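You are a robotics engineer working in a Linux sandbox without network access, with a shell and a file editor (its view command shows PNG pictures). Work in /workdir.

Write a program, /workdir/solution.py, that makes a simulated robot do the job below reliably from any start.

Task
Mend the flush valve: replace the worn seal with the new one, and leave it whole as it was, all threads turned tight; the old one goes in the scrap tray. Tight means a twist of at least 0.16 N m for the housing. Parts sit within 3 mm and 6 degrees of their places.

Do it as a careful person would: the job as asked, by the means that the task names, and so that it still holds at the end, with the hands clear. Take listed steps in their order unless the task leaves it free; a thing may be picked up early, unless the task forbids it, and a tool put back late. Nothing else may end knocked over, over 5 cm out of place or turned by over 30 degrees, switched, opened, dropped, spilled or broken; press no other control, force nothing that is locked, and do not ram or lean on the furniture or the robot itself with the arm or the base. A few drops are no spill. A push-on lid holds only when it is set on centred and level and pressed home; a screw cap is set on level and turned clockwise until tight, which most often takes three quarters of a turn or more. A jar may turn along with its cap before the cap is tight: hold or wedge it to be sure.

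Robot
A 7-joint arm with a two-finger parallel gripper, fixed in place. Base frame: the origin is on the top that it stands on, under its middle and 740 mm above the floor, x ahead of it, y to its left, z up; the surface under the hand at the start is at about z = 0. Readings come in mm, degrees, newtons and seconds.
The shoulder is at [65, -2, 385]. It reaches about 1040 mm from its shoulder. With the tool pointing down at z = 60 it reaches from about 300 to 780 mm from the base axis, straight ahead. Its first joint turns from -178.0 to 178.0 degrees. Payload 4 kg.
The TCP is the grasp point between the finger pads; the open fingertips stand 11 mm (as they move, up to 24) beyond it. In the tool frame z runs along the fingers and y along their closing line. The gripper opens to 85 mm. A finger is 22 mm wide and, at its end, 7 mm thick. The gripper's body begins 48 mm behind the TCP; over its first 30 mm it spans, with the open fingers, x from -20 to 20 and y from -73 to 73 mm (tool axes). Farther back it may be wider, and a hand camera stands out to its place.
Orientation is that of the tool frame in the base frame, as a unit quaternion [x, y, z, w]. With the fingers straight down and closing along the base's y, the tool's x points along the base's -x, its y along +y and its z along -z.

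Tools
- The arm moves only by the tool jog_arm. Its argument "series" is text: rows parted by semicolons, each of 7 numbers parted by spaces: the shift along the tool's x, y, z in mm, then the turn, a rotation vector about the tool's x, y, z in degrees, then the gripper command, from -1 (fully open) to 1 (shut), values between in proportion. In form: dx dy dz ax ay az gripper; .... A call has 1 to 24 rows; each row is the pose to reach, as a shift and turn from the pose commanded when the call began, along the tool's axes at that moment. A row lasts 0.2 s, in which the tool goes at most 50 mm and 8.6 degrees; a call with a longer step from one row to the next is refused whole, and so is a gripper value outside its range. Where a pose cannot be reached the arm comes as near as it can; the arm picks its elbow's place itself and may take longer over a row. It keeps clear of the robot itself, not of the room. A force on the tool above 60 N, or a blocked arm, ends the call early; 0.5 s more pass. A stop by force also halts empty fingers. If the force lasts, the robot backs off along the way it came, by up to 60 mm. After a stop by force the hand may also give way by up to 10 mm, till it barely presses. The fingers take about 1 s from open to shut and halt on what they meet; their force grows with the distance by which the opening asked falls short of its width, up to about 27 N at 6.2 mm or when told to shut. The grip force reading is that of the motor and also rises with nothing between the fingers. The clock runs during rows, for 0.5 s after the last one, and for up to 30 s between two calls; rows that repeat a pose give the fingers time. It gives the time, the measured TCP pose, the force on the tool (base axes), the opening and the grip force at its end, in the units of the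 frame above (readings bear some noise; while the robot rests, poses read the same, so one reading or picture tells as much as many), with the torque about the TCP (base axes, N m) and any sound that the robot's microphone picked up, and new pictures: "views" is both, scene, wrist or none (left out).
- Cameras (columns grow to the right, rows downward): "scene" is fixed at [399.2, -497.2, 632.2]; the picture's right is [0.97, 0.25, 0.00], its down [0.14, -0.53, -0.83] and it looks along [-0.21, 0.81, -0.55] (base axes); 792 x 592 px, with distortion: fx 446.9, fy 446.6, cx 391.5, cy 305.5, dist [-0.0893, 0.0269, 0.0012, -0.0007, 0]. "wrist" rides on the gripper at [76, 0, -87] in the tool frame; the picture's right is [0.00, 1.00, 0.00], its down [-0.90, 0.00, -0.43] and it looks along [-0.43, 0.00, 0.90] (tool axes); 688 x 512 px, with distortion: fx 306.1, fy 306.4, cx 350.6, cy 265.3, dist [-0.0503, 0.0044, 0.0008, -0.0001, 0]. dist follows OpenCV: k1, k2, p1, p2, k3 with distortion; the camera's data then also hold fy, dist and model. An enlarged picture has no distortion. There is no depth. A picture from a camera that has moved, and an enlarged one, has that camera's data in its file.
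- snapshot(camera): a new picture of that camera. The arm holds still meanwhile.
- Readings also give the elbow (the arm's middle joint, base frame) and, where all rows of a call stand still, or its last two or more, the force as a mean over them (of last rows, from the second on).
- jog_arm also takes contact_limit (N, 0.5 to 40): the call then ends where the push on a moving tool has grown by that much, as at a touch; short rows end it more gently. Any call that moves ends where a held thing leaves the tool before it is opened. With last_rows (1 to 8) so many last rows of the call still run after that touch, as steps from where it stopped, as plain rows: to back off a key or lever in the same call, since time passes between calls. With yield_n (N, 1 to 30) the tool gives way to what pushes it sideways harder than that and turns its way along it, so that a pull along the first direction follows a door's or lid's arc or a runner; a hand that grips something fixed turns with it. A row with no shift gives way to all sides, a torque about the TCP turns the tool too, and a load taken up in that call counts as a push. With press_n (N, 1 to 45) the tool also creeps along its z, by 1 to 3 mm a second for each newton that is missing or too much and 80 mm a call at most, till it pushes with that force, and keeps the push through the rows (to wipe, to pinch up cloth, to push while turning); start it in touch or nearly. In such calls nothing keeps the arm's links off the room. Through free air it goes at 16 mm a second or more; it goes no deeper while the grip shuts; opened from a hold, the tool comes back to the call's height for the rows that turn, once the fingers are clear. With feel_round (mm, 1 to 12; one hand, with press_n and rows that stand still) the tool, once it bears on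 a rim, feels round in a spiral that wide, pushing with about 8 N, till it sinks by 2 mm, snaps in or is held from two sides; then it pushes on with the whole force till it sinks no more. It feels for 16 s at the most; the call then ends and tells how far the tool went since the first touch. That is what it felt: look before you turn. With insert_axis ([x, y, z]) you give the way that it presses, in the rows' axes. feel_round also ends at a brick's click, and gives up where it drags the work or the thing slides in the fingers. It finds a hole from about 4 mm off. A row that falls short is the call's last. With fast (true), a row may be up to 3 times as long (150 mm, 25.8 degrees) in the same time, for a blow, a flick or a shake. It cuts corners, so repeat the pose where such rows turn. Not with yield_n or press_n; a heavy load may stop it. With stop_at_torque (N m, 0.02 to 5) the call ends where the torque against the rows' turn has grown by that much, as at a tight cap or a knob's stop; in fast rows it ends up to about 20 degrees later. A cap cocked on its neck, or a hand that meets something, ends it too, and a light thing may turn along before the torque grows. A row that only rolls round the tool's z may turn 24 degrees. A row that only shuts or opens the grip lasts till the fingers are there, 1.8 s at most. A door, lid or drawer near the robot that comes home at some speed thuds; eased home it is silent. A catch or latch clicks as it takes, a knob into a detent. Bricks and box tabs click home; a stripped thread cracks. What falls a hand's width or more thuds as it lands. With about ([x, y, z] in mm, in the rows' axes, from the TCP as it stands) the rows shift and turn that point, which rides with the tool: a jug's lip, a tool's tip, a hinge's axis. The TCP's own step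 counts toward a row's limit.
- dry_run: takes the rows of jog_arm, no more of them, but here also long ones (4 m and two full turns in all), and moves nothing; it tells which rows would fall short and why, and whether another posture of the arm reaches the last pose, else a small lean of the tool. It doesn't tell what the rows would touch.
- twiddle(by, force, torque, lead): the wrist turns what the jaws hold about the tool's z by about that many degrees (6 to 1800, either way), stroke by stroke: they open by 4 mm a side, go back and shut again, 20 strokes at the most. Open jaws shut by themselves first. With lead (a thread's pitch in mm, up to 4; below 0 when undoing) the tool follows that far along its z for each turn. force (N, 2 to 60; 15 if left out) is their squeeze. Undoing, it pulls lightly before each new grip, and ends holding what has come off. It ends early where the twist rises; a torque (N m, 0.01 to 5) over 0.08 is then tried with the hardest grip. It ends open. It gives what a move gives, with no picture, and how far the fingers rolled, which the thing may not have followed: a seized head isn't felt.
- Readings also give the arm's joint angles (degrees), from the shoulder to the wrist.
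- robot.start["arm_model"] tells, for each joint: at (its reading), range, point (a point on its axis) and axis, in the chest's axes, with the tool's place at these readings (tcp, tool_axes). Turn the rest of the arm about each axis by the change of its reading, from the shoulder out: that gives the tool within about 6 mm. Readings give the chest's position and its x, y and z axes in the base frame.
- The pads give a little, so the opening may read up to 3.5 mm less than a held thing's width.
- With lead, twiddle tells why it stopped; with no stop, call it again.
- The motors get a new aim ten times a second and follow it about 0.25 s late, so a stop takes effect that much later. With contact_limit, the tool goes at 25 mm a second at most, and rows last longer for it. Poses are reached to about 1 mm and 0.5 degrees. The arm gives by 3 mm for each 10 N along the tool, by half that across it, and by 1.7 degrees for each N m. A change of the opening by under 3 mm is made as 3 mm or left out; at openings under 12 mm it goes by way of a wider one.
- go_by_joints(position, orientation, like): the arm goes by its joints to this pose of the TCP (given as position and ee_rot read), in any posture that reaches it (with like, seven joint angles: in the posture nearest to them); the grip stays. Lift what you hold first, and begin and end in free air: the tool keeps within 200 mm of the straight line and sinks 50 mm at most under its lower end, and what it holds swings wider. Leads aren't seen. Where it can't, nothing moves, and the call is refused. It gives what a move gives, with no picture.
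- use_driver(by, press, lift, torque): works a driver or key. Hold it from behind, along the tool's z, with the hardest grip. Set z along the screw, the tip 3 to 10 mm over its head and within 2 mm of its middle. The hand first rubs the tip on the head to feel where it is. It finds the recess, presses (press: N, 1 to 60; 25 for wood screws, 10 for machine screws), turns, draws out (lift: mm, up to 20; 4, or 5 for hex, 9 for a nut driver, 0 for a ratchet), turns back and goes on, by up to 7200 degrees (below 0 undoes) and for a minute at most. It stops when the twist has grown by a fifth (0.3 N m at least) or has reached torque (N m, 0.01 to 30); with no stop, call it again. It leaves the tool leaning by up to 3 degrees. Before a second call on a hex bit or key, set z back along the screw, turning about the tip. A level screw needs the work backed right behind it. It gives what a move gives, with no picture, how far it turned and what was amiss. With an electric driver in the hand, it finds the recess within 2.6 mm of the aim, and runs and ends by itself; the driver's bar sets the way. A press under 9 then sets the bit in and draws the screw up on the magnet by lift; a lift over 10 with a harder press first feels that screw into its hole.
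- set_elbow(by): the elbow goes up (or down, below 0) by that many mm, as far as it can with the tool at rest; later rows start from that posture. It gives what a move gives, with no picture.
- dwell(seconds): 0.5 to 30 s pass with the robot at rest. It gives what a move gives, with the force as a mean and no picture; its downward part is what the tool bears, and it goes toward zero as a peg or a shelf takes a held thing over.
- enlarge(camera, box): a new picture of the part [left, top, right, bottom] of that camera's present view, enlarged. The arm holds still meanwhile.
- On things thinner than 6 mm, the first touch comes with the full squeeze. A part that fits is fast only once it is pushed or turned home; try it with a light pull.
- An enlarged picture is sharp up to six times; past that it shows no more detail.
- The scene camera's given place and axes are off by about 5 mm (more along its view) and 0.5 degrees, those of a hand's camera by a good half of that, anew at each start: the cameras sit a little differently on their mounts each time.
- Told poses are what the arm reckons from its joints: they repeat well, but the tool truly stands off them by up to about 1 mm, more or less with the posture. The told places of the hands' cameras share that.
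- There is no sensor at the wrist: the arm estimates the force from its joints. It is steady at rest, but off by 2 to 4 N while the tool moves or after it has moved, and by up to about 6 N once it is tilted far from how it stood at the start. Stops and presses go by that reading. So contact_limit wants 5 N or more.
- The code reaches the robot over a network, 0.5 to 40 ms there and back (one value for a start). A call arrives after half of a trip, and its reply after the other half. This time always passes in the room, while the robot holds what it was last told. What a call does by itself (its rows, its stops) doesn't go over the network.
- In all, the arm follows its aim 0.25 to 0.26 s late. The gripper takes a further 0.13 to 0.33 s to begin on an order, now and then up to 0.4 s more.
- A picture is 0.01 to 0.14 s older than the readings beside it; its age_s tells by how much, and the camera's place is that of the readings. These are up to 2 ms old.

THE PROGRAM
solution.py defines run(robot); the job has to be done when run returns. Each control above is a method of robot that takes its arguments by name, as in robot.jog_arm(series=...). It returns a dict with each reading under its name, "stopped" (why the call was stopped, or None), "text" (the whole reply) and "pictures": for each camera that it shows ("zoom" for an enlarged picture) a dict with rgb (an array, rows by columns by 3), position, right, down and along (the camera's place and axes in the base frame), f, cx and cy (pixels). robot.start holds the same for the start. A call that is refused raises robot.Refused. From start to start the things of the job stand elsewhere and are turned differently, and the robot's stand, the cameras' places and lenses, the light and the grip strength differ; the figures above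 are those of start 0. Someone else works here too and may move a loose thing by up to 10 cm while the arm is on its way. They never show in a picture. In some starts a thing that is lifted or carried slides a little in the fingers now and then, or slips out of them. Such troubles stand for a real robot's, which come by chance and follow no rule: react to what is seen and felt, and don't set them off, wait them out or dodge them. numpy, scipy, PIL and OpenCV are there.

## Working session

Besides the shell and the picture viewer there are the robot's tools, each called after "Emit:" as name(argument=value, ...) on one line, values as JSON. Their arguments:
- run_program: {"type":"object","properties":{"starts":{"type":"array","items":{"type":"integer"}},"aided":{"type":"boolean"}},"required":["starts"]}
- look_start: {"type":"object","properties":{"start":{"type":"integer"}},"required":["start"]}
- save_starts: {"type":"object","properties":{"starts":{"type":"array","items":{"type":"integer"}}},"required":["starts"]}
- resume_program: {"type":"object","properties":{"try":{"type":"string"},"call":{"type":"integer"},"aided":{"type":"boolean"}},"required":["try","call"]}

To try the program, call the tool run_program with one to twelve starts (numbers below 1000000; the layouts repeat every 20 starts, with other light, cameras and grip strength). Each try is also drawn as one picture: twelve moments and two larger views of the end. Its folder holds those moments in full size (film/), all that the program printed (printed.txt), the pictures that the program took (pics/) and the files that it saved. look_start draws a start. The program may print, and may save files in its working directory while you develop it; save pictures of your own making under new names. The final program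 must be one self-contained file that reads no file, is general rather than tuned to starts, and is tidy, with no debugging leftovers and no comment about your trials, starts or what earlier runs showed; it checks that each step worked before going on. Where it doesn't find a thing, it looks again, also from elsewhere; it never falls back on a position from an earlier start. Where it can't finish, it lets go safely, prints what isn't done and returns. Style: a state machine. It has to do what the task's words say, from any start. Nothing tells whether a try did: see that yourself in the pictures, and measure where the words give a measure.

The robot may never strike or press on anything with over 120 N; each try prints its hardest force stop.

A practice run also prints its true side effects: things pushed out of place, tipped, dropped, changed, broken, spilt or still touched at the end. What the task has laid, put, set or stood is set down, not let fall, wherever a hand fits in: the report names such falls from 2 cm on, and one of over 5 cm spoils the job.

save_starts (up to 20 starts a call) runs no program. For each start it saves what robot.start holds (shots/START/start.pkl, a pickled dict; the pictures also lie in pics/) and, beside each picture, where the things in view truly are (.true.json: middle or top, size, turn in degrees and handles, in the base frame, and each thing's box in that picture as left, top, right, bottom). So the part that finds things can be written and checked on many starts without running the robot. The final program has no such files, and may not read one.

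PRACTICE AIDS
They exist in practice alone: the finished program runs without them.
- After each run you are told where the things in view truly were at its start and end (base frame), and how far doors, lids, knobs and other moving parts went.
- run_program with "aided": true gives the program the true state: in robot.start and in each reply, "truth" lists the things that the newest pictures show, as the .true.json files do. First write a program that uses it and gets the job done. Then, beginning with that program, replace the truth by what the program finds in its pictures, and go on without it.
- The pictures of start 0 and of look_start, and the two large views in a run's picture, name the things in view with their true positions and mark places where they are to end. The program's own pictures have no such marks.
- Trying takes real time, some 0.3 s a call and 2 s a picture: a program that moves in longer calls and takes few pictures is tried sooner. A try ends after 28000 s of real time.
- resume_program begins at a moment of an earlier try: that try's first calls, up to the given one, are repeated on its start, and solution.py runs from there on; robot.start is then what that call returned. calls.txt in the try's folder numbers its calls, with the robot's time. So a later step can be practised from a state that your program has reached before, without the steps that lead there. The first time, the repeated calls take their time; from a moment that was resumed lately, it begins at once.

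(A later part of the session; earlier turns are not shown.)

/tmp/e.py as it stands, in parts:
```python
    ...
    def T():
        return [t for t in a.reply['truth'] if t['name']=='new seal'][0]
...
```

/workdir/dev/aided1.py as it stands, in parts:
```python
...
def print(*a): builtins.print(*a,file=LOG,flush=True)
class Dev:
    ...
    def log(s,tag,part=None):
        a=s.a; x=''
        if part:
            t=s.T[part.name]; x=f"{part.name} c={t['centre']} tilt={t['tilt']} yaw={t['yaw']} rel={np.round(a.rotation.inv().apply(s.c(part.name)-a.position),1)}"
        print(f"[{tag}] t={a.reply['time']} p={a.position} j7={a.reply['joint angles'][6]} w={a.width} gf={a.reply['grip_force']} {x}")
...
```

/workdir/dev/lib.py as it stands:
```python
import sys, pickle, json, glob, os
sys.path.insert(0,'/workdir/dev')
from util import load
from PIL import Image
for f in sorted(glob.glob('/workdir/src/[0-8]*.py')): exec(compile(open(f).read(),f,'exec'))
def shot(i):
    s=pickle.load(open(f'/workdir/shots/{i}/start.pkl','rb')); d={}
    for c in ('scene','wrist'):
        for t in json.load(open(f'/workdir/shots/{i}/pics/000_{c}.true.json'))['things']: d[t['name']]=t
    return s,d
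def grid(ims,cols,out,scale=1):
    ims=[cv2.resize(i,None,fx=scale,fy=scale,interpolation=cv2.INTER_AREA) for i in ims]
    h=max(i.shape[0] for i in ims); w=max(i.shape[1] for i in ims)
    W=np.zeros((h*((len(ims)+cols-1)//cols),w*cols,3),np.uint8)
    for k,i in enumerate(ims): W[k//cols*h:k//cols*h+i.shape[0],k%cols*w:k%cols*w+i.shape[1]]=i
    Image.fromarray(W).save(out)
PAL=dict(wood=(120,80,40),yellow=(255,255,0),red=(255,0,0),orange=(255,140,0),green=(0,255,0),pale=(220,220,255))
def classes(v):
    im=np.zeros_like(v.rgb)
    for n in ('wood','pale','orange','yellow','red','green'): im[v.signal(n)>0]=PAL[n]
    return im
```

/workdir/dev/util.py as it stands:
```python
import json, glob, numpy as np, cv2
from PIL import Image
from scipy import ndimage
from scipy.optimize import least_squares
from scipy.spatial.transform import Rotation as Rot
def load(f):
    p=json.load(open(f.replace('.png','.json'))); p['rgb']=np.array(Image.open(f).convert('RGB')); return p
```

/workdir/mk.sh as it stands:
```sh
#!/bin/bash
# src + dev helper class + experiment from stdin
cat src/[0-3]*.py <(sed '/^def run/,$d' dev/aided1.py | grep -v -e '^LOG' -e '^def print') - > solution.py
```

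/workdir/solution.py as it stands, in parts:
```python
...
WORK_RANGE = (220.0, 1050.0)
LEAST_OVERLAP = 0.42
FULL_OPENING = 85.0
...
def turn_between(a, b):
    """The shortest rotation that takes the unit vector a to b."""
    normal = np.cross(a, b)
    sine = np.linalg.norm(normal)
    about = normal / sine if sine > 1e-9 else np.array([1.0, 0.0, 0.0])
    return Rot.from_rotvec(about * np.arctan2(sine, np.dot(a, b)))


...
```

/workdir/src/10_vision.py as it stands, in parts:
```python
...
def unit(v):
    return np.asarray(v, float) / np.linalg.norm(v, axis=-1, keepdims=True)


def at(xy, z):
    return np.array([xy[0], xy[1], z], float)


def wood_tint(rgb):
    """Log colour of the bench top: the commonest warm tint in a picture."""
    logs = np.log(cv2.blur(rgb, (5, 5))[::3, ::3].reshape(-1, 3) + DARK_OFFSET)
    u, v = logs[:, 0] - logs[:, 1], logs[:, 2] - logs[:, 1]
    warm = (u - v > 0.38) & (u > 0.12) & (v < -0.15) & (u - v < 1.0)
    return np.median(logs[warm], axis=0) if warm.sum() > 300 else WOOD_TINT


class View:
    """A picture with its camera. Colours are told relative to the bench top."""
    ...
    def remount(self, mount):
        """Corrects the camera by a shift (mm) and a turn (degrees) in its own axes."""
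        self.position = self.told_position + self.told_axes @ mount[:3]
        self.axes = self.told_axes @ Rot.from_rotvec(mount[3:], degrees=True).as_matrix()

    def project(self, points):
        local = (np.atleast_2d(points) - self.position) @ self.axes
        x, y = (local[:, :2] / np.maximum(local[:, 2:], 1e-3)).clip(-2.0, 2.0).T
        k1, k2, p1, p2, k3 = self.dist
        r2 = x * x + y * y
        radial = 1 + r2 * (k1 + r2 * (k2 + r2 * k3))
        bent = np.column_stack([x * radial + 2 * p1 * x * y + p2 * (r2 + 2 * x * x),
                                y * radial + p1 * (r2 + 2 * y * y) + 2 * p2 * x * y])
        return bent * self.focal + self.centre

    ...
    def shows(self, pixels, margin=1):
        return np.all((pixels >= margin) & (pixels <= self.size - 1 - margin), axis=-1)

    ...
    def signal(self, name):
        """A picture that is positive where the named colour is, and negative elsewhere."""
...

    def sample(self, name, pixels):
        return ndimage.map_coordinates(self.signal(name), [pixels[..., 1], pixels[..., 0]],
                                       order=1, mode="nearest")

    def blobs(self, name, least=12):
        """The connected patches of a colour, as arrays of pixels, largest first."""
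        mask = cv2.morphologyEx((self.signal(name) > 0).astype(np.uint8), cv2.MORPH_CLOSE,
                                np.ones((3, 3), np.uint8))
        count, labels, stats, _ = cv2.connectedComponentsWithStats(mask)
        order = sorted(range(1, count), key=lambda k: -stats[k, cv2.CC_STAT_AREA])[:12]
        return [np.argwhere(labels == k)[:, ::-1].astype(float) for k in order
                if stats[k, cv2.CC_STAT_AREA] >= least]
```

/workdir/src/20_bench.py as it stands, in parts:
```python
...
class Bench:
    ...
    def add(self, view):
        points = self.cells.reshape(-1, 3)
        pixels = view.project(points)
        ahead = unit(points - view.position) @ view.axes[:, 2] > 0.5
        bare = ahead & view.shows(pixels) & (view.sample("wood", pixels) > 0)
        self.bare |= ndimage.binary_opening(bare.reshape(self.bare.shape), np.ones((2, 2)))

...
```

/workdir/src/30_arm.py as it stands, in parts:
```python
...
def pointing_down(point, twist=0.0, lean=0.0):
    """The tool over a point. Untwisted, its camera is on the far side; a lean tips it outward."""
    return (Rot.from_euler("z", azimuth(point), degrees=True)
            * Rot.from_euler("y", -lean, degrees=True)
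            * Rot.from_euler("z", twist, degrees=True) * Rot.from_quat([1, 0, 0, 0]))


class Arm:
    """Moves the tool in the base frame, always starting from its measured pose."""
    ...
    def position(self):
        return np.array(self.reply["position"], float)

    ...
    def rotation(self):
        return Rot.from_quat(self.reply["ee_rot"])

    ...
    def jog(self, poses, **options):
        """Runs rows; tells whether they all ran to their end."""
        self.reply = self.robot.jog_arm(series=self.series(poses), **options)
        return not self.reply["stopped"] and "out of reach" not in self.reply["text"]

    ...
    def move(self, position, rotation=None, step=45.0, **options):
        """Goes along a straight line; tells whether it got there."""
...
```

View /tmp/a.png

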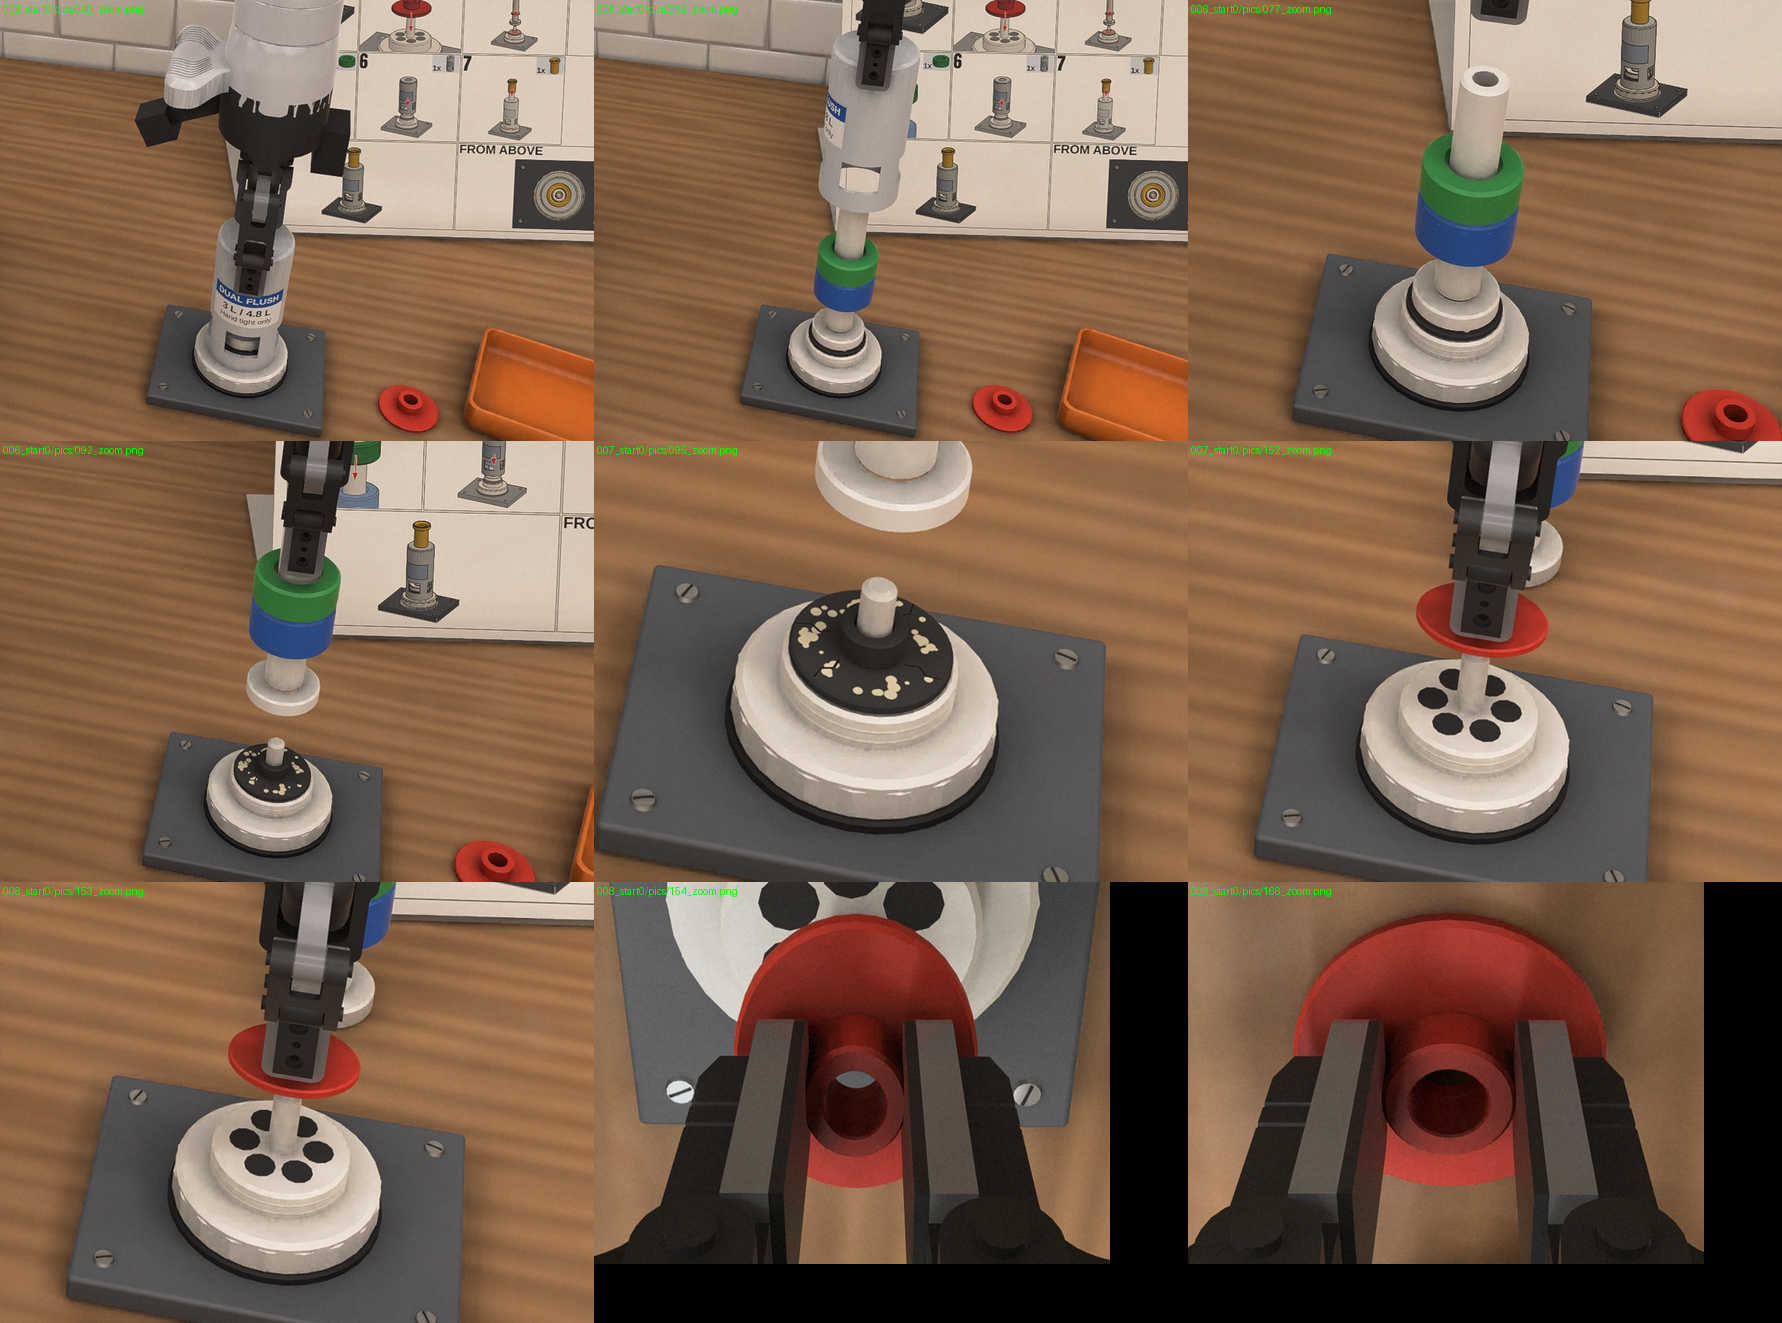

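```bash
cd /workdir && cat > src/00_head.py <<'E'
"""Replaces the worn seal of a flush valve.

The overflow sleeve, the housing and the piston with its floats come off in turn and are stood on
the bench. The worn seal goes into the scrap tray, the new one onto the pin, and the valve is built
up again. Lengths are in mm and angles in degrees, in the robot's base frame.
"""
from dataclasses import dataclass, field, replace

import cv2
import numpy as np
from scipy import ndimage
from scipy.optimize import least_squares
from scipy.spatial.transform import Rotation as Rot

UP = np.array([0.0, 0.0, 1.0])
WORK_RANGE = (220.0, 1050.0)
LEAST_OVERLAP = 0.42
FULL_OPENING = 85.0
TOUCH = 6.0
DARK_OFFSET = 6.0
WOOD_TINT = np.log([170.0, 125.0, 90.0])

# Tests on brightness and on the log ratios u (red to green) and v (blue to green).
COLOURS = {
    "wood": lambda light, u, v: np.minimum.reduce(
        [0.15 - np.hypot(u, v), 0.2 * (0.8 + light), 0.2 * (0.5 - light)]),
    "yellow": lambda light, u, v: np.minimum(-v - np.maximum(2 * u, -u - 0.2) - 0.25, 2.0 + light),
    "red": lambda light, u, v: np.minimum(u + np.minimum(v, 0.2) - 0.3, u - 0.2),
    "orange": lambda light, u, v: np.minimum(np.minimum(u - 0.07, 0.02 - v), u - v - 0.26),
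    "green": lambda light, u, v: -u - 0.55 - 0.5 * np.maximum(v - 0.45, 0),
    "pale": lambda light, u, v: np.minimum(v - u - 0.27, 0.5 * (light + 0.9)),
    "dark": lambda light, u, v: -light - 0.75,
}


@dataclass(frozen=True)
class Part:
    """A round part. Its heights count from its own foot."""
    name: str
    colour: str
    profile: tuple          # (radius, height) along the outside, from the foot up
    rims: tuple = ()        # further circles that show as edges from above
    coloured: tuple = ()    # the piece of the profile that has the colour, if not all of it
    loose: tuple = (0, 0)   # heights between which the profile has play
    seat: float = 0.0       # height of the foot when on the valve
    clear: float = 0.0      # height of the foot when lifted clear of the valve
    grip: float = 0.0       # height of the TCP when held
    width: float = 0.0      # width where it is held

    @property
    def height(self):
        return self.profile[-1][1]

    @property
    def radius(self):
        return max(r for r, _ in self.profile)


SLEEVE = Part("overflow sleeve", "yellow", ((14.8, 0), (14.8, 43), (19, 43), (19, 49), (18, 50)),
              seat=149, clear=197, grip=36, width=38)
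HOUSING = Part("housing", "pale", ((29, 0), (29, 118), (28, 119)), rims=((13, 119),),
               seat=30, clear=200, grip=112, width=58)
PISTON = Part("piston", "green",
              ((21, 0), (21, 8), (11, 8), (11, 46), (22, 46), (22, 91), (11, 91), (11, 136.5), (9.5, 138)),
              rims=((6, 138),), coloured=((22, 69), (22, 91)), loose=(45, 92),
              seat=46, clear=85, grip=122, width=22)
NEW_SEAL = Part("new seal", "red", ((23.5, 0), (23.5, 3), (22.6, 4), (9.5, 4), (9.5, 12.3), (8.9, 13)),
                rims=((5.75, 13),), seat=42, clear=82, grip=29, width=19)
WORN_SEAL = replace(NEW_SEAL, name="worn seal", colour="dark", rims=())
TRAY = Part("scrap tray", "orange", ((56, 0), (60, 26)))

E
python3 - <<'E'
p='/workdir/src/10_vision.py'; s=open(p).read()
i=s.index("    def blobs(")
s=s[:i]+'''    def fill(self, hulls):
        """The mask of the pixels that these convex bodies cover, each given by its corners."""
        mask = np.zeros(self.rgb.shape[:2], np.uint8)
        for corners in hulls:
            outline = cv2.convexHull(np.round(self.project(corners) * 8).astype(np.int32))
            cv2.fillConvexPoly(mask, outline, 1, shift=3)
        return mask > 0

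    def lookup(self, mask, pixels):
        column, row = np.moveaxis(np.round(pixels).astype(int).clip(0, self.size - 1), -1, 0)
        return mask[row, column]

    def edges_along(self, pixels, normals, reach):
        """How far along each normal the clearest edge lies, in pixels, and how strong it is."""
        if "logs" not in self.signals:
            self.signals["logs"] = np.log(cv2.GaussianBlur(self.rgb.astype(np.float32), (0, 0), 1.0) + 25)
        steps = np.arange(-reach - 1, reach + 1.01, 0.5)
        places = (pixels[:, None] + normals[:, None] * steps[:, None]).astype(np.float32)
        line = cv2.remap(self.signals["logs"], places[..., 0], places[..., 1], cv2.INTER_CUBIC,
                         borderMode=cv2.BORDER_REPLICATE)
        change = line[:, 4:] - line[:, :-4]
        tint = change - change.mean(axis=2, keepdims=True)
        strength = np.sqrt((change ** 2 + 4 * tint ** 2).sum(axis=2))
        steps = steps[2:-2]
        best = np.argmax(strength * np.exp(-0.5 * (steps / reach) ** 2), axis=1).clip(1, len(steps) - 2)
        before, peak, after = (strength[np.arange(len(best)), best + k] for k in (-1, 0, 1))
        between = (0.5 * (after - before) / np.maximum(2 * peak - before - after, 1e-6)).clip(-2, 2)
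        return steps[best] + 0.5 * between, peak
'''
s=s.replace('''        local = (np.atleast_2d(points) - self.position) @ self.axes
        x, y = (local[:, :2] / np.maximum(local[:, 2:], 1e-3)).clip(-2.0, 2.0).T
''','''        local = (points - self.position) @ self.axes
        x, y = np.moveaxis((local[..., :2] / np.maximum(local[..., 2:], 1e-3)).clip(-2.0, 2.0), -1, 0)
''').replace('''        bent = np.column_stack([x * radial + 2 * p1 * x * y + p2 * (r2 + 2 * x * x),
                                y * radial + p1 * (r2 + 2 * y * y) + 2 * p2 * x * y])
''','''        bent = np.stack([x * radial + 2 * p1 * x * y + p2 * (r2 + 2 * x * x),
                         y * radial + p1 * (r2 + 2 * y * y) + 2 * p2 * x * y], axis=-1)
''')
i=s.index("    def sample("); j=s.index("    def fill(")
s=s[:i]+s[j:]
open(p,'w').write(s)
p='/workdir/src/20_bench.py'; s=open(p).read()
s=s.replace('(view.sample("wood", pixels) > 0)','view.lookup(view.signal("wood") > 0, pixels)')
open(p,'w').write(s)
E
cat > src/15_shapes.py <<'E'

# ---------------------------------------------------------------- round parts in pictures

def turn_between(a, b):
    """The shortest rotation that takes the unit vector a to b."""
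    normal = np.cross(a, b)
    sine = np.linalg.norm(normal)
    about = normal / sine if sine > 1e-9 else np.array([1.0, 0.0, 0.0])
    return Rot.from_rotvec(about * np.arctan2(sine, np.dot(a, b)))


@dataclass
class Pose:
    """Where a round part is: the middle of its foot, its axis, and how a grip has squashed it."""
    foot: np.ndarray
    axis: np.ndarray = field(default_factory=UP.copy)
    squash: np.ndarray = field(default_factory=lambda: np.zeros((3, 3)))

    @property
    def tilt(self):
        return np.degrees(np.arccos(np.clip(self.axis[2], -1, 1)))

    @property
    def frame(self):
        return (np.eye(3) - self.squash) @ turn_between(UP, self.axis).as_matrix()

    def point(self, height):
        return self.foot + height * self.axis

    def place(self, local):
        return self.foot + local @ self.frame.T

    def moved(self, position, rotation):
        """This pose, taken from a frame at that position and rotation to the frame that holds it."""
        turn = rotation.as_matrix()
        return Pose(position + turn @ self.foot, turn @ self.axis, turn @ self.squash @ turn.T)


def circle(radius, height, count=48):
    angles = np.linspace(0, 2 * np.pi, count, endpoint=False)
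    return np.column_stack([radius * np.cos(angles), radius * np.sin(angles), np.full(count, height)])


def silhouette(view, profile, pose):
    rings = [pose.place(circle(r, h)) for r, h in profile]
    return view.fill(np.vstack(pair) for pair in zip(rings, rings[1:]))


def overlap(view, part, pose, ignored):
    """How well the part's colour fills its silhouette and no more, from 0 to 1."""
    mask = silhouette(view, part.coloured or part.profile, pose)
    seen = mask & ~ignored
    if seen.sum() < max(0.35 * mask.sum(), 12):
        return 0.0
    reach = 2 * int(0.2 * np.sqrt(mask.sum())) + 3
    near = cv2.dilate(mask.astype(np.uint8), np.ones((reach, reach), np.uint8)) > 0
    colour = (view.signal(part.colour) > 0) & near & ~ignored
    if part.coloured:
        seen &= colour | ~silhouette(view, [p for p in part.profile if p[0] < part.radius][-3:], pose)
    return (seen & colour).sum() / max((seen | colour).sum(), 1)


def search(view, part, middles, axis, ignored):
    """The likeliest few poses of a part, by its colour, of those with this axis and these middles."""
    profile = part.coloured or part.profile
    low, high = profile[0][1], profile[-1][1]
    pose = Pose(-axis * (low + high) / 2, axis)
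    tinted = pose.place(np.vstack([circle(0.9 * r, h, 12) for r, h in profile]))
    whole = pose.place(np.vstack([circle(0.9 * r, h, 12) for r, h in part.profile]))
    colour = (view.signal(part.colour) > 0) & ~ignored
    near = cv2.dilate(colour.astype(np.uint8), np.ones((9, 9), np.uint8)) > 0
    pixels = view.project(middles)
    middles = middles[view.shows(pixels) & view.lookup(near, pixels)][:20000]
    scores = view.lookup(colour, view.project(middles[:, None] + tinted)).mean(axis=1)
    scores -= view.lookup(view.signal("wood") > 0, view.project(middles[:, None] + whole)).mean(axis=1)
    found = []
    while len(found) < 3 and len(scores) and scores.max() > 0.15:
        close = np.linalg.norm(middles - middles[np.argmax(scores)], axis=1) < part.radius
        best = close & (scores > scores.max() - 0.03)
        found.append(Pose(pose.foot + middles[best].mean(axis=0), axis))
        scores[close] = -1.0
    return found


def contour(view, part, pose):
    """The points of a part that make edges in a picture, in its own frame, and the edges' ways."""
    eye = np.linalg.solve(pose.frame, view.position - pose.foot)
    points = [circle(r, h, 24 + int(3 * r)) for r, h in part.profile]
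    ways = [np.cross(UP, ring) for ring in points]
    away, toward = np.hypot(*eye[:2]), np.arctan2(eye[1], eye[0])
    for (radius, low), (_, high) in zip(part.profile, part.profile[1:]):
        if high - low > 5 and away > radius:
            for angle in toward + np.arccos(radius / away) * np.array([-1, 1]):
                heights = np.arange(low + 1.5, high - 1, 2.5)
                points.append(at(radius * np.array([np.cos(angle), np.sin(angle)]), 0) + np.outer(heights, UP))
                ways.append(np.tile(UP, (len(heights), 1)))
    points, ways = np.vstack(points), np.vstack(ways)
    steps = np.concatenate([np.arange(-3, 3, 0.3), np.arange(3, 150, 1.5)])
    rays = points[:, None] + unit(eye - points)[:, None] * steps[:, None]
    radii, heights = np.transpose(part.profile)
    inside = np.hypot(rays[..., 0], rays[..., 1]) < np.interp(rays[..., 2], heights, radii, 0, 0) - 0.03
    keep = ~inside.any(axis=1) & ~((points[:, 2] > part.loose[0]) & (points[:, 2] < part.loose[1]))
    rims = [circle(r, h, 40) for r, h in part.rims if eye[2] > h + 0.5 * away]
    return np.vstack([points[keep], *rims]), unit(np.vstack([ways[keep], *(np.cross(UP, r) for r in rims)]))


def fit(view, part, guess, freedom, closing=np.zeros(3)):
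    """Fits a part to the edges in a picture. Gives its pose and the share of its contour found.

    freedom: how far it may be off sideways, in height, in tilt and in squash along closing.
    """
    spread = np.array([freedom[0], freedom[0], freedom[1], freedom[2], freedom[2], freedom[3]])
    pivot = min(part.grip, part.height)

    def posed(change):
        shift, tip, squash = np.split(change * spread, [3, 5])
        axis = Rot.from_rotvec(guess.frame[:, :2] @ tip, degrees=True).apply(guess.axis)
        return Pose(guess.point(pivot) + shift - pivot * axis, axis,
                    guess.squash + squash * np.outer(closing, closing))

    change, found = np.zeros(6), 0.0
    scale = view.scale(guess.point(pivot))
    for window in (5.0, 3.5, 2.0, 1.2, 0.8, 0.8):
        pose = posed(change)
        points, ways = contour(view, part, pose)
        pixels = view.project(pose.place(points))
        normals = unit(view.project(pose.place(points + 0.1 * ways)) - pixels)[:, ::-1] * [1, -1]
        usable = view.shows(pixels, 4) & ~view.lookup(view.hidden, pixels)
        if usable.sum() < 15:
            return guess, 0.0
        points, pixels, normals = points[usable], pixels[usable], normals[usable]
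        reach = max(window * scale, 2.0)
        offsets, strength = view.edges_along(pixels, normals, reach)
        edges = pixels + normals * offsets[:, None]
        clear = np.clip(strength / CLEAR_EDGE - 0.5, 0, 1)

        def misses(trial):
            return ((view.project(posed(trial).place(points)) - edges) * normals).sum(axis=1)

        for _ in range(3):
            miss = misses(change)
            slopes = np.column_stack([(misses(change + 0.01 * e) - miss) / 0.01 for e in np.eye(6)])
            weights = clear / (1 + (miss / (0.3 * reach)) ** 2) ** 2 * 400 / scale ** 2 / len(miss)
            change = change - np.linalg.solve(slopes.T * weights @ slopes + np.eye(6),
                                              slopes.T * weights @ miss + change)
        found = np.mean((np.abs(misses(change)) < max(0.4 * scale, 0.9)) & (strength > CLEAR_EDGE))
    return posed(change), found


def fingertips(width):
    """How far the fingertips stand beyond the TCP at an opening."""
    return 24.0 - 13.0 * (width / FULL_OPENING) ** 2.5


def hand_hulls(width):
    """Convex bodies that cover what the hand's camera sees of the gripper, in the tool frame."""
    def plate(half, inner, outer, z):
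        return [(x, y, z) for x in (-half, half) for y in (inner, outer)]

    pad, tip = width / 2, fingertips(width)
    finger = [plate(12.5, pad - 1, pad + 9, tip + 1.5) + plate(12.5, pad - 1, pad + 9, tip - 40),
              plate(15, pad + 5, pad + 17, tip - 12) + plate(21, pad + 2, pad + 30, tip - 42),
              plate(21, pad + 2, pad + 30, tip - 38) + plate(22, 5, 75, -62)]
    body = [plate(24, -50, 50, -45) + plate(40, -50, 50, -68)]
    return [np.array(hull) * [1, side, 1] for hull in finger for side in (-1, 1)] + [np.array(body[0])]
E
sed -i 's/^LEAST_OVERLAP = 0.42/LEAST_OVERLAP = 0.42\nCLEAR_EDGE = 0.07/' src/00_head.py
cat >> dev/lib.py <<'E'
import re
def toolpose(p):
    """tool pose from a wrist picture's told camera"""
    A=np.column_stack([p['right'],p['down'],p['along']]); c,s=0.9026,0.4305
    B=np.column_stack([[0,1,0],[-c,0,-s],[-s,0,c]])
    R=Rot.from_matrix(A@B.T); return np.array(p['position'])-R.apply([76,0,-87]),R
def entries(d):
    pics=sorted(glob.glob(d+'/pics/*_wrist.png'))[1:]
    L=[l for l in open(d+'/log.txt' if os.path.exists(d+'/log.txt') else d+'/printed.txt') if re.match(r'\[(overview|cal|look|gripped|lifted|over|down|left)\]',l)]
    out=[]
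    for f,l in zip(pics,L):
        m=re.search(r'gf=\S+ (.*) c=(\[.*?\]) tilt=(\d+)',l)
        out.append(dict(f=f,tag=l[1:l.index(']')],w=float(re.search(r' w=(\S+)',l)[1]),name=m and m[1],c=m and np.array(eval(m[2])),tilt=m and int(m[3])))
    return out
def wview(f,w,tint,mount=np.zeros(6)):
    p=load(f); v=View(p,tint,mount); P,R=toolpose(p); v.hidden=v.fill(P+R.apply(h) for h in hand_hulls(w)); v.P,v.R=P,R; return v
PARTS={p.name:p for p in (SLEEVE,HOUSING,PISTON,NEW_SEAL,WORN_SEAL)}
def overlay(v,part=None,pose=None,k=1,crop=False):
    im=cv2.resize(v.rgb,None,fx=k,fy=k,interpolation=cv2.INTER_CUBIC)
    cs,_=cv2.findContours(cv2.resize(v.hidden.astype(np.uint8),None,fx=k,fy=k,interpolation=cv2.INTER_NEAREST),cv2.RETR_LIST,cv2.CHAIN_APPROX_NONE); cv2.drawContours(im,cs,-1,(255,0,255),1)
    if pose is not None:
        q=v.project(pose.place(contour(v,part,pose)[0]))
        for x in (q+.5)*k-.5: cv2.circle(im,(int(round(x[0])),int(round(x[1]))),1,(0,255,255),-1)
        if crop:
            c=(q.min(0)+q.max(0))/2*k; h=(q.max(0)-q.min(0)).max()*k*.6
            im=cv2.resize(cv2.getRectSubPix(im,(int(2*h),int(2*h)),tuple(map(float,c))),(crop,crop),interpolation=cv2.INTER_AREA)
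    return im
E
cat > /tmp/t.py <<'E'
exec(open('/workdir/dev/lib.py').read())
E=entries('runs/016_start5'); tint=wood_tint(load(E[0]['f'])['rgb'])
ims=[overlay(wview(e['f'],e['w'],tint)) for e in E if e['tag'] in('lifted','overview')][:6]
grid(ims,3,'/tmp/a.png',0.85)
E
python3 /tmp/t.py
```

```text
(no output)
```

View /tmp/a.png

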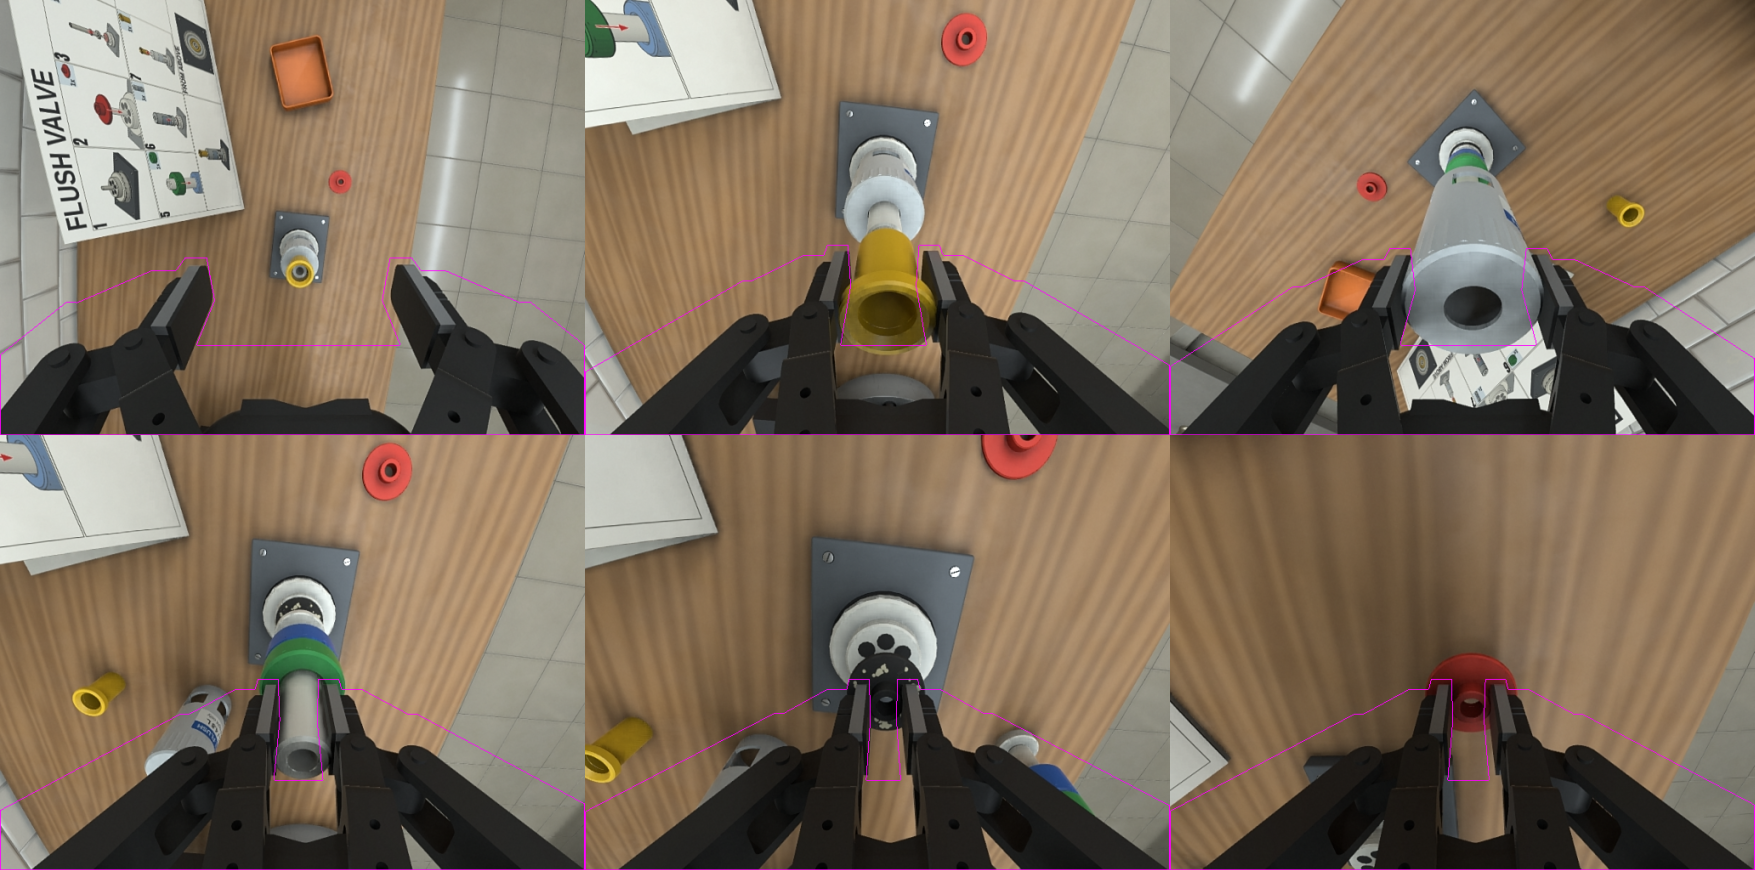

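```bash
cd /workdir && python3 - <<'E'
p='/workdir/src/15_shapes.py'; s=open(p).read()
i=s.index("    pad, tip = width / 2")
s=s[:i]+'''    pad, tip = width / 2, fingertips(width)
    finger = [plate(12.5, pad - 0.5, pad + 9, tip + 1.5) + plate(12.5, pad - 0.5, pad + 9, tip - 40),
              plate(14, pad + 5, pad + 16, tip - 13) + plate(19, pad + 2, pad + 28, tip - 46),
              plate(19, pad + 2, pad + 28, tip - 44) + plate(19, 9, 72, -68)]
    body = plate(10, -50, 50, -47) + plate(41, -50, 50, -65)
    return [np.array(hull) * [1, side, 1] for hull in finger for side in (-1, 1)] + [np.array(body)]


def camera_mount(sightings):
    """The correction of the hand's camera, and the place of a fixed point, from (view, point) pairs.

    The points were measured with the uncorrected camera; their height is known and is held.
    """
    height = SLEEVE.seat

    def misses(unknown):
        mount, place = unknown[:6], at(unknown[6:8], height + unknown[8])
        terms = [unknown[:3] / 3.0, unknown[3:6] / 0.35, unknown[8:] / 0.7]
        for view, point in sightings:
            view.remount(mount)
            seen = (point - view.told_position) @ view.told_axes
            miss = (place - view.position) @ view.axes - seen
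            depth = miss @ unit(seen)
            terms += [(miss - depth * unit(seen)) / 0.25, [depth / (4e-5 * seen @ seen)]]
        return np.concatenate(terms)

    start = np.concatenate([np.zeros(6), np.mean([point[:2] for _, point in sightings], axis=0), [0]])
    solved = least_squares(misses, start)
    return solved.x[:6], solved.x[6:8], np.sqrt(np.mean(solved.fun ** 2))
'''
open(p,'w').write(s)
E
cat > /tmp/t.py <<'E'
exec(open('/workdir/dev/lib.py').read())
np.set_printoptions(precision=1,suppress=True)
ims=[]
for d in sys.argv[1:]:
    E=entries(d); tint=wood_tint(load(E[0]['f'])['rgb']); V=E[4]['c']
    S=[]
    for e in E[1:5]:
        v=wview(e['f'],e['w'],tint); g=np.stack(np.meshgrid(np.arange(-30,30,2.)+V[0],np.arange(-30,30,2.)+V[1],[174.]),-1).reshape(-1,3)
        c=search(v,SLEEVE,g,UP,v.hidden)[0]; q,f=fit(v,SLEEVE,c,(10,10,0.01,0)); S.append((v,q.foot)); print(q.foot-at(V,149),round(f,2),end=' ')
    m,xy,r=camera_mount(S); print('\n',d,'mount',np.round(m,2).tolist(),xy-V[:2],round(r,2))
    for e in E[4:]:
        if e['tag'] not in ('look','over','left'): continue
        part=PARTS[e['name']]; v=wview(e['f'],e['w'],tint,m); T=e['c']-[0,0,part.height/2]
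        if e['tag']=='over':
            g=Pose(np.array([0,0,part.grip]),-UP).moved(v.P,v.R); y=v.R.apply([0,1,0])
            q,f=fit(v,part,g,(2,2,3,0.1*(part.height<20)),y)
        else:
            z=part.seat if T[2]>20 else 4 if T[2]>2 else 0
            q,f=fit(v,part,Pose(at(T+[1.5,-1.5,0],z)),(10,0.7,0.01,0))
        print('   ',e['tag'],part.name[-7:],q.point(part.height/2)-e['c'],'tilt',round(q.tilt,1),e['tilt'],'sq',round(np.trace(q.squash),2),'found',round(f,2))
        ims.append(overlay(v,part,q,4,290))
grid(ims[:24],6,'/tmp/a.png')
E
python3 /tmp/t.py runs/016_start5
```

```text
[-1.  -1.2 -1. ] 0.92 [ 1.5  0.1 -8. ] 0.54 [ 2.8 -0.8 -1.5] 0.95 [ 2.4 -1.4 -0.3] 0.96 
 runs/016_start5 mount [-0.83, 0.89, -1.58, -0.35, -0.13, 0.14] [0.3 0. ] 1.04
    look  sleeve [ 0.7 -0.3  1. ] tilt 0.0 0 sq 0.0 found 0.9
    over  sleeve [-0.3 -0.3 -2.5] tilt 0.5 0 sq 0.0 found 0.76
    left  sleeve [0.9 0.7 0.7] tilt 0.0 0 sq 0.0 found 0.83
    look housing [1.7 0.1 0.5] tilt 0.0 0 sq 0.0 found 0.59
    over housing [1.2 0.3 1.7] tilt 0.9 1 sq 0.0 found 0.79
    left housing [1.7 0.3 0.2] tilt 0.0 0 sq 0.0 found 0.78
    look piston [0.7 0.1 0.4] tilt 0.0 0 sq 0.0 found 0.59
    over piston [ 0.9 -0.2  1.1] tilt 0.3 0 sq 0.0 found 0.9
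    left piston [ 0.8 -0.3  0.4] tilt 0.0 0 sq 0.0 found 0.78
    look rn seal [ 0.6 -0.2 -0.2] tilt 0.0 0 sq 0.0 found 0.82
    over rn seal [-0.  -0.7 -0.1] tilt 20.2 20 sq 0.13 found 0.94
    left rn seal [ 0.1 -0.7 -0. ] tilt 0.0 0 sq 0.0 found 0.93
    look ew seal [-0.  -0.5 -0.1] tilt 0.0 0 sq 0.0 found 0.78
    over ew seal [-0.6 -0.8 -0.6] tilt 0.7 1 sq -0.02 found 0.85
    left ew seal [ 0.6 -0.1 -0.5] tilt 0.0 0 sq 0.0 found 0.73
    look piston [ 0.5 -0.6  0.3] tilt 0.0 0 sq 0.0 found 0.73
    over piston [0.9 0.1 0.9] tilt 1.0 0 sq 0.0 found 0.66
    left piston [0.9 0.6 0.5] tilt 0.0 0 sq 0.0 found 0.67
    look housing [1.7 0.1 0.4] tilt 0.0 0 sq 0.0 found 0.79
    over housing [1.9 0.4 1.4] tilt 0.6 0 sq 0.0 found 0.8
    left housing [ 0.2 -1.2  0.4] tilt 0.0 0 sq 0.0 found 0.65
    look  sleeve [1.1 0.7 1.3] tilt 0.0 0 sq 0.0 found 0.89
    over  sleeve [-1.   1.1 -1.4] tilt 3.0 0 sq 0.0 found 0.65
    left  sleeve [1.1 0.2 0.9] tilt 0.0 0 sq 0.0 found 0.85
```

View /tmp/a.png

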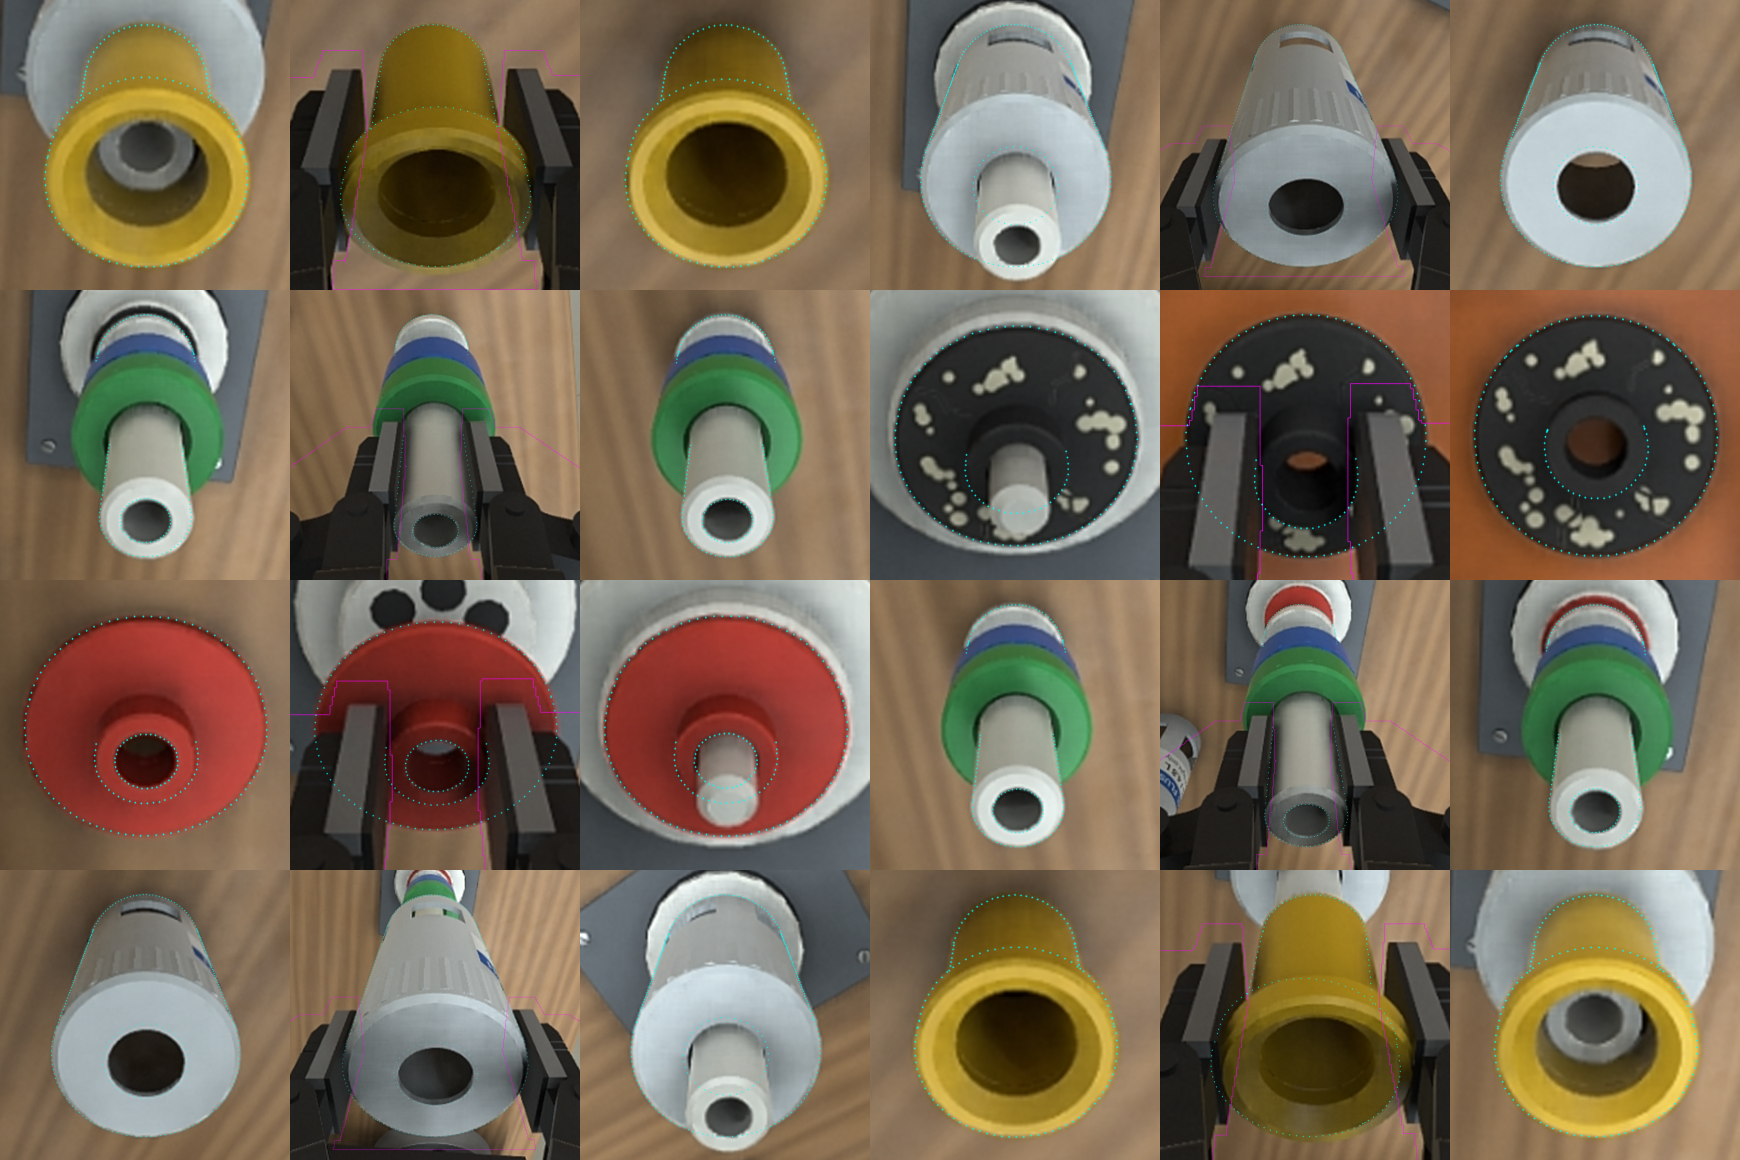

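```bash
cd /workdir && grep -e "\[left\]" runs/016_start5/log.txt | head -4 | cut -c1-140; grep -n "" runs/016_start5/calls.txt | awk '$2>168 && $2<180' | cut -d: -f2- | tr '\n' ';'; ./mk.sh <<'E'
def run(robot):
    a=Arm(robot); robot.snapshot(camera='scene')
    T={t['name']:t for t in robot.snapshot(camera='scene')['truth']}
    BASE=Part('base','pale',((42,12),(42,30),(26,42),(5,70)))
    out=[]
    for part in (SLEEVE,HOUSING,PISTON,NEW_SEAL,BASE):
        c=at(T[part.name]['centre'],0) if part is not BASE else np.array([500,55,0.])
        a.move(at(a.position,260)); a.move(at(c,260),pointing_down(c))
        for tw,h,off in ((0,45,0),(0,60,45),(100,60,0),(-100,60,0),(0,130,90),(0,110,-50)):
            R=pointing_down(c,tw); p=at(c,max(part.height+h,190 if tw else 110 if off else 0))+R.apply([off,0,0])
            if p[2]>a.position[2]: a.move(at(a.position,p[2]))
            a.move(at(p,a.position[2]),R); a.move(p,R); a.jog([(a.position,a.rotation)])
            pic=robot.start['pictures']['wrist'] if 'wrist' in robot.start.get('pictures',{}) else None
            v=View(robot.snapshot(camera='wrist')['pictures']['wrist'],WOOD_TINT)
            q=v.project(c+np.vstack([circle(r+6,h) for r,h in part.profile])); lo,hi=q.min(0),q.max(0)
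            r=robot.enlarge(camera='wrist',box=[int(lo[0]),int(lo[1]),int(hi[0]),int(hi[1])])
            z=r['pictures']['zoom']; out.append((part.name,c,z)); 
        print(part.name,c,z['rgb'].shape,lo,hi,z['f'])
    import pickle; pickle.dump(out,open('zooms.pkl','wb'))
E
```

```text
[left] t=45.5 p=[380.  289.9  95. ] j7=-50.2 w=85.1 gf=0.1 overflow sleeve c=[379.0, 289.0, 25.0] tilt=0 yaw=31.0 rel=[-1.   0.4 70. ]
[left] t=117.8 p=[359.6 160.4 198.8] j7=-28.8 w=85.1 gf=0.1 housing c=[359.0, 162.0, 60.0] tilt=0 yaw=18.0 rel=[  0.4  -1.6 138.8]
[left] t=141.0 p=[399.5 -90.2 183.1] j7=-15.3 w=84.7 gf=0.0 piston c=[399.0, -90.0, 69.0] tilt=0 yaw=-19.0 rel=[-8.000e-01 -1.000e-01  1.141
[left] t=168.9 p=[839.8  87.2  61.9] j7=-13.3 w=85.1 gf=0.1 worn seal c=[848.0, 88.0, 11.0] tilt=0 yaw=-2.0 rel=[-10.5   0.   50.5]
121 168.9 s jog_arm;122 168.9 s snapshot;123 170.2 s jog_arm;124 171.8 s jog_arm;125 172.9 s jog_arm;126 172.9 s snapshot;127 174.5 s jog_arm;128 175.2 s jog_arm;129 176.7 s jog_arm;130 178.2 s jog_arm;131 178.9 s jog_arm;132 179.6 s jog_arm;
```

Emit:
resume_program(try="016_start5", call=122, aided=true)

```text
start 5: the program ran to its end; ended at 329 s after 182 calls; force stops 0; side effects: none; picture: runs/025_start5/film.png
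truly, at the start (base frame, mm): new seal middle [642.0, -14.0, 7.0], turned -25.0 degrees; piston middle [500.0, 55.0, 115.0], turned 0.0 degrees; overflow sleeve middle [500.0, 55.0, 174.0], turned 0.0 degrees; housing middle [500.0, 55.0, 90.0], turned 0.0 degrees; worn seal middle [500.0, 55.0, 49.0], turned 0.0 degrees; scrap top [839.0, 87.0, 4.0], turned 19.0 degrees
truly, at the end (base frame, mm): new seal middle [642.0, -14.0, 7.0], turned -25.0 degrees; piston middle [399.0, -90.0, 69.0], turned -19.0 degrees; blue float middle [398.0, -90.0, 57.0], turned -19.0 degrees; green float middle [398.0, -90.0, 80.0], turned -19.0 degrees; overflow sleeve middle [379.0, 289.0, 25.0], turned 31.0 degrees; housing middle [359.0, 162.0, 60.0], turned 18.0 degrees; worn seal middle [848.0, 88.0, 11.0], turned -2.0 degrees; scrap top [837.0, 87.0, 4.0], turned 19.0 degrees; leaflet middle [740.0, 327.0, 133.0], turned 17.0 degrees; scrap tray middle [837.0, 87.0, 13.0], turned 19.0 degrees
overflow sleeve [379. 289.   0.] (510, 688, 3) [311.5656861 121.210402 ] [392.47734747 204.99031325] 1841.1
housing [359. 162.   0.] (510, 688, 3) [293.59625802 103.35982302] [406.77173895 220.2932069 ] 1302.9
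piston [399. -90.   0.] (510, 688, 3) [313.92707417 118.33333963] [387.66155601 195.1154022 ] 1981.9
new seal [642. -14.   0.] (510, 688, 3) [304.7142731  113.59158623] [396.06762983 208.25994021] 1607.5
base [500.  55.   0.] (510, 688, 3) [285.58774087  86.10602025] [415.77000807 221.91048954] 1125.3
```

```bash
cd /workdir && python3 - <<'E'
exec(open('/workdir/dev/lib.py').read())
Z=pickle.load(open(sorted(glob.glob('runs/*/zooms.pkl'))[-1],'rb'))
print([z['rgb'].shape[:2] for _,_,z in Z][:8])
grid([cv2.resize(z['rgb'],None,fx=430/max(z['rgb'].shape),fy=430/max(z['rgb'].shape),interpolation=cv2.INTER_AREA) for k,(_,_,z) in enumerate(Z) if k%6 in (0,4) or k in (7,13,25,29)][:14],5,'/tmp/a.png',0.85)
E
```

```text
[(510, 688), (510, 688), (510, 688), (510, 688), (510, 688), (510, 688), (510, 688), (510, 688)]
```

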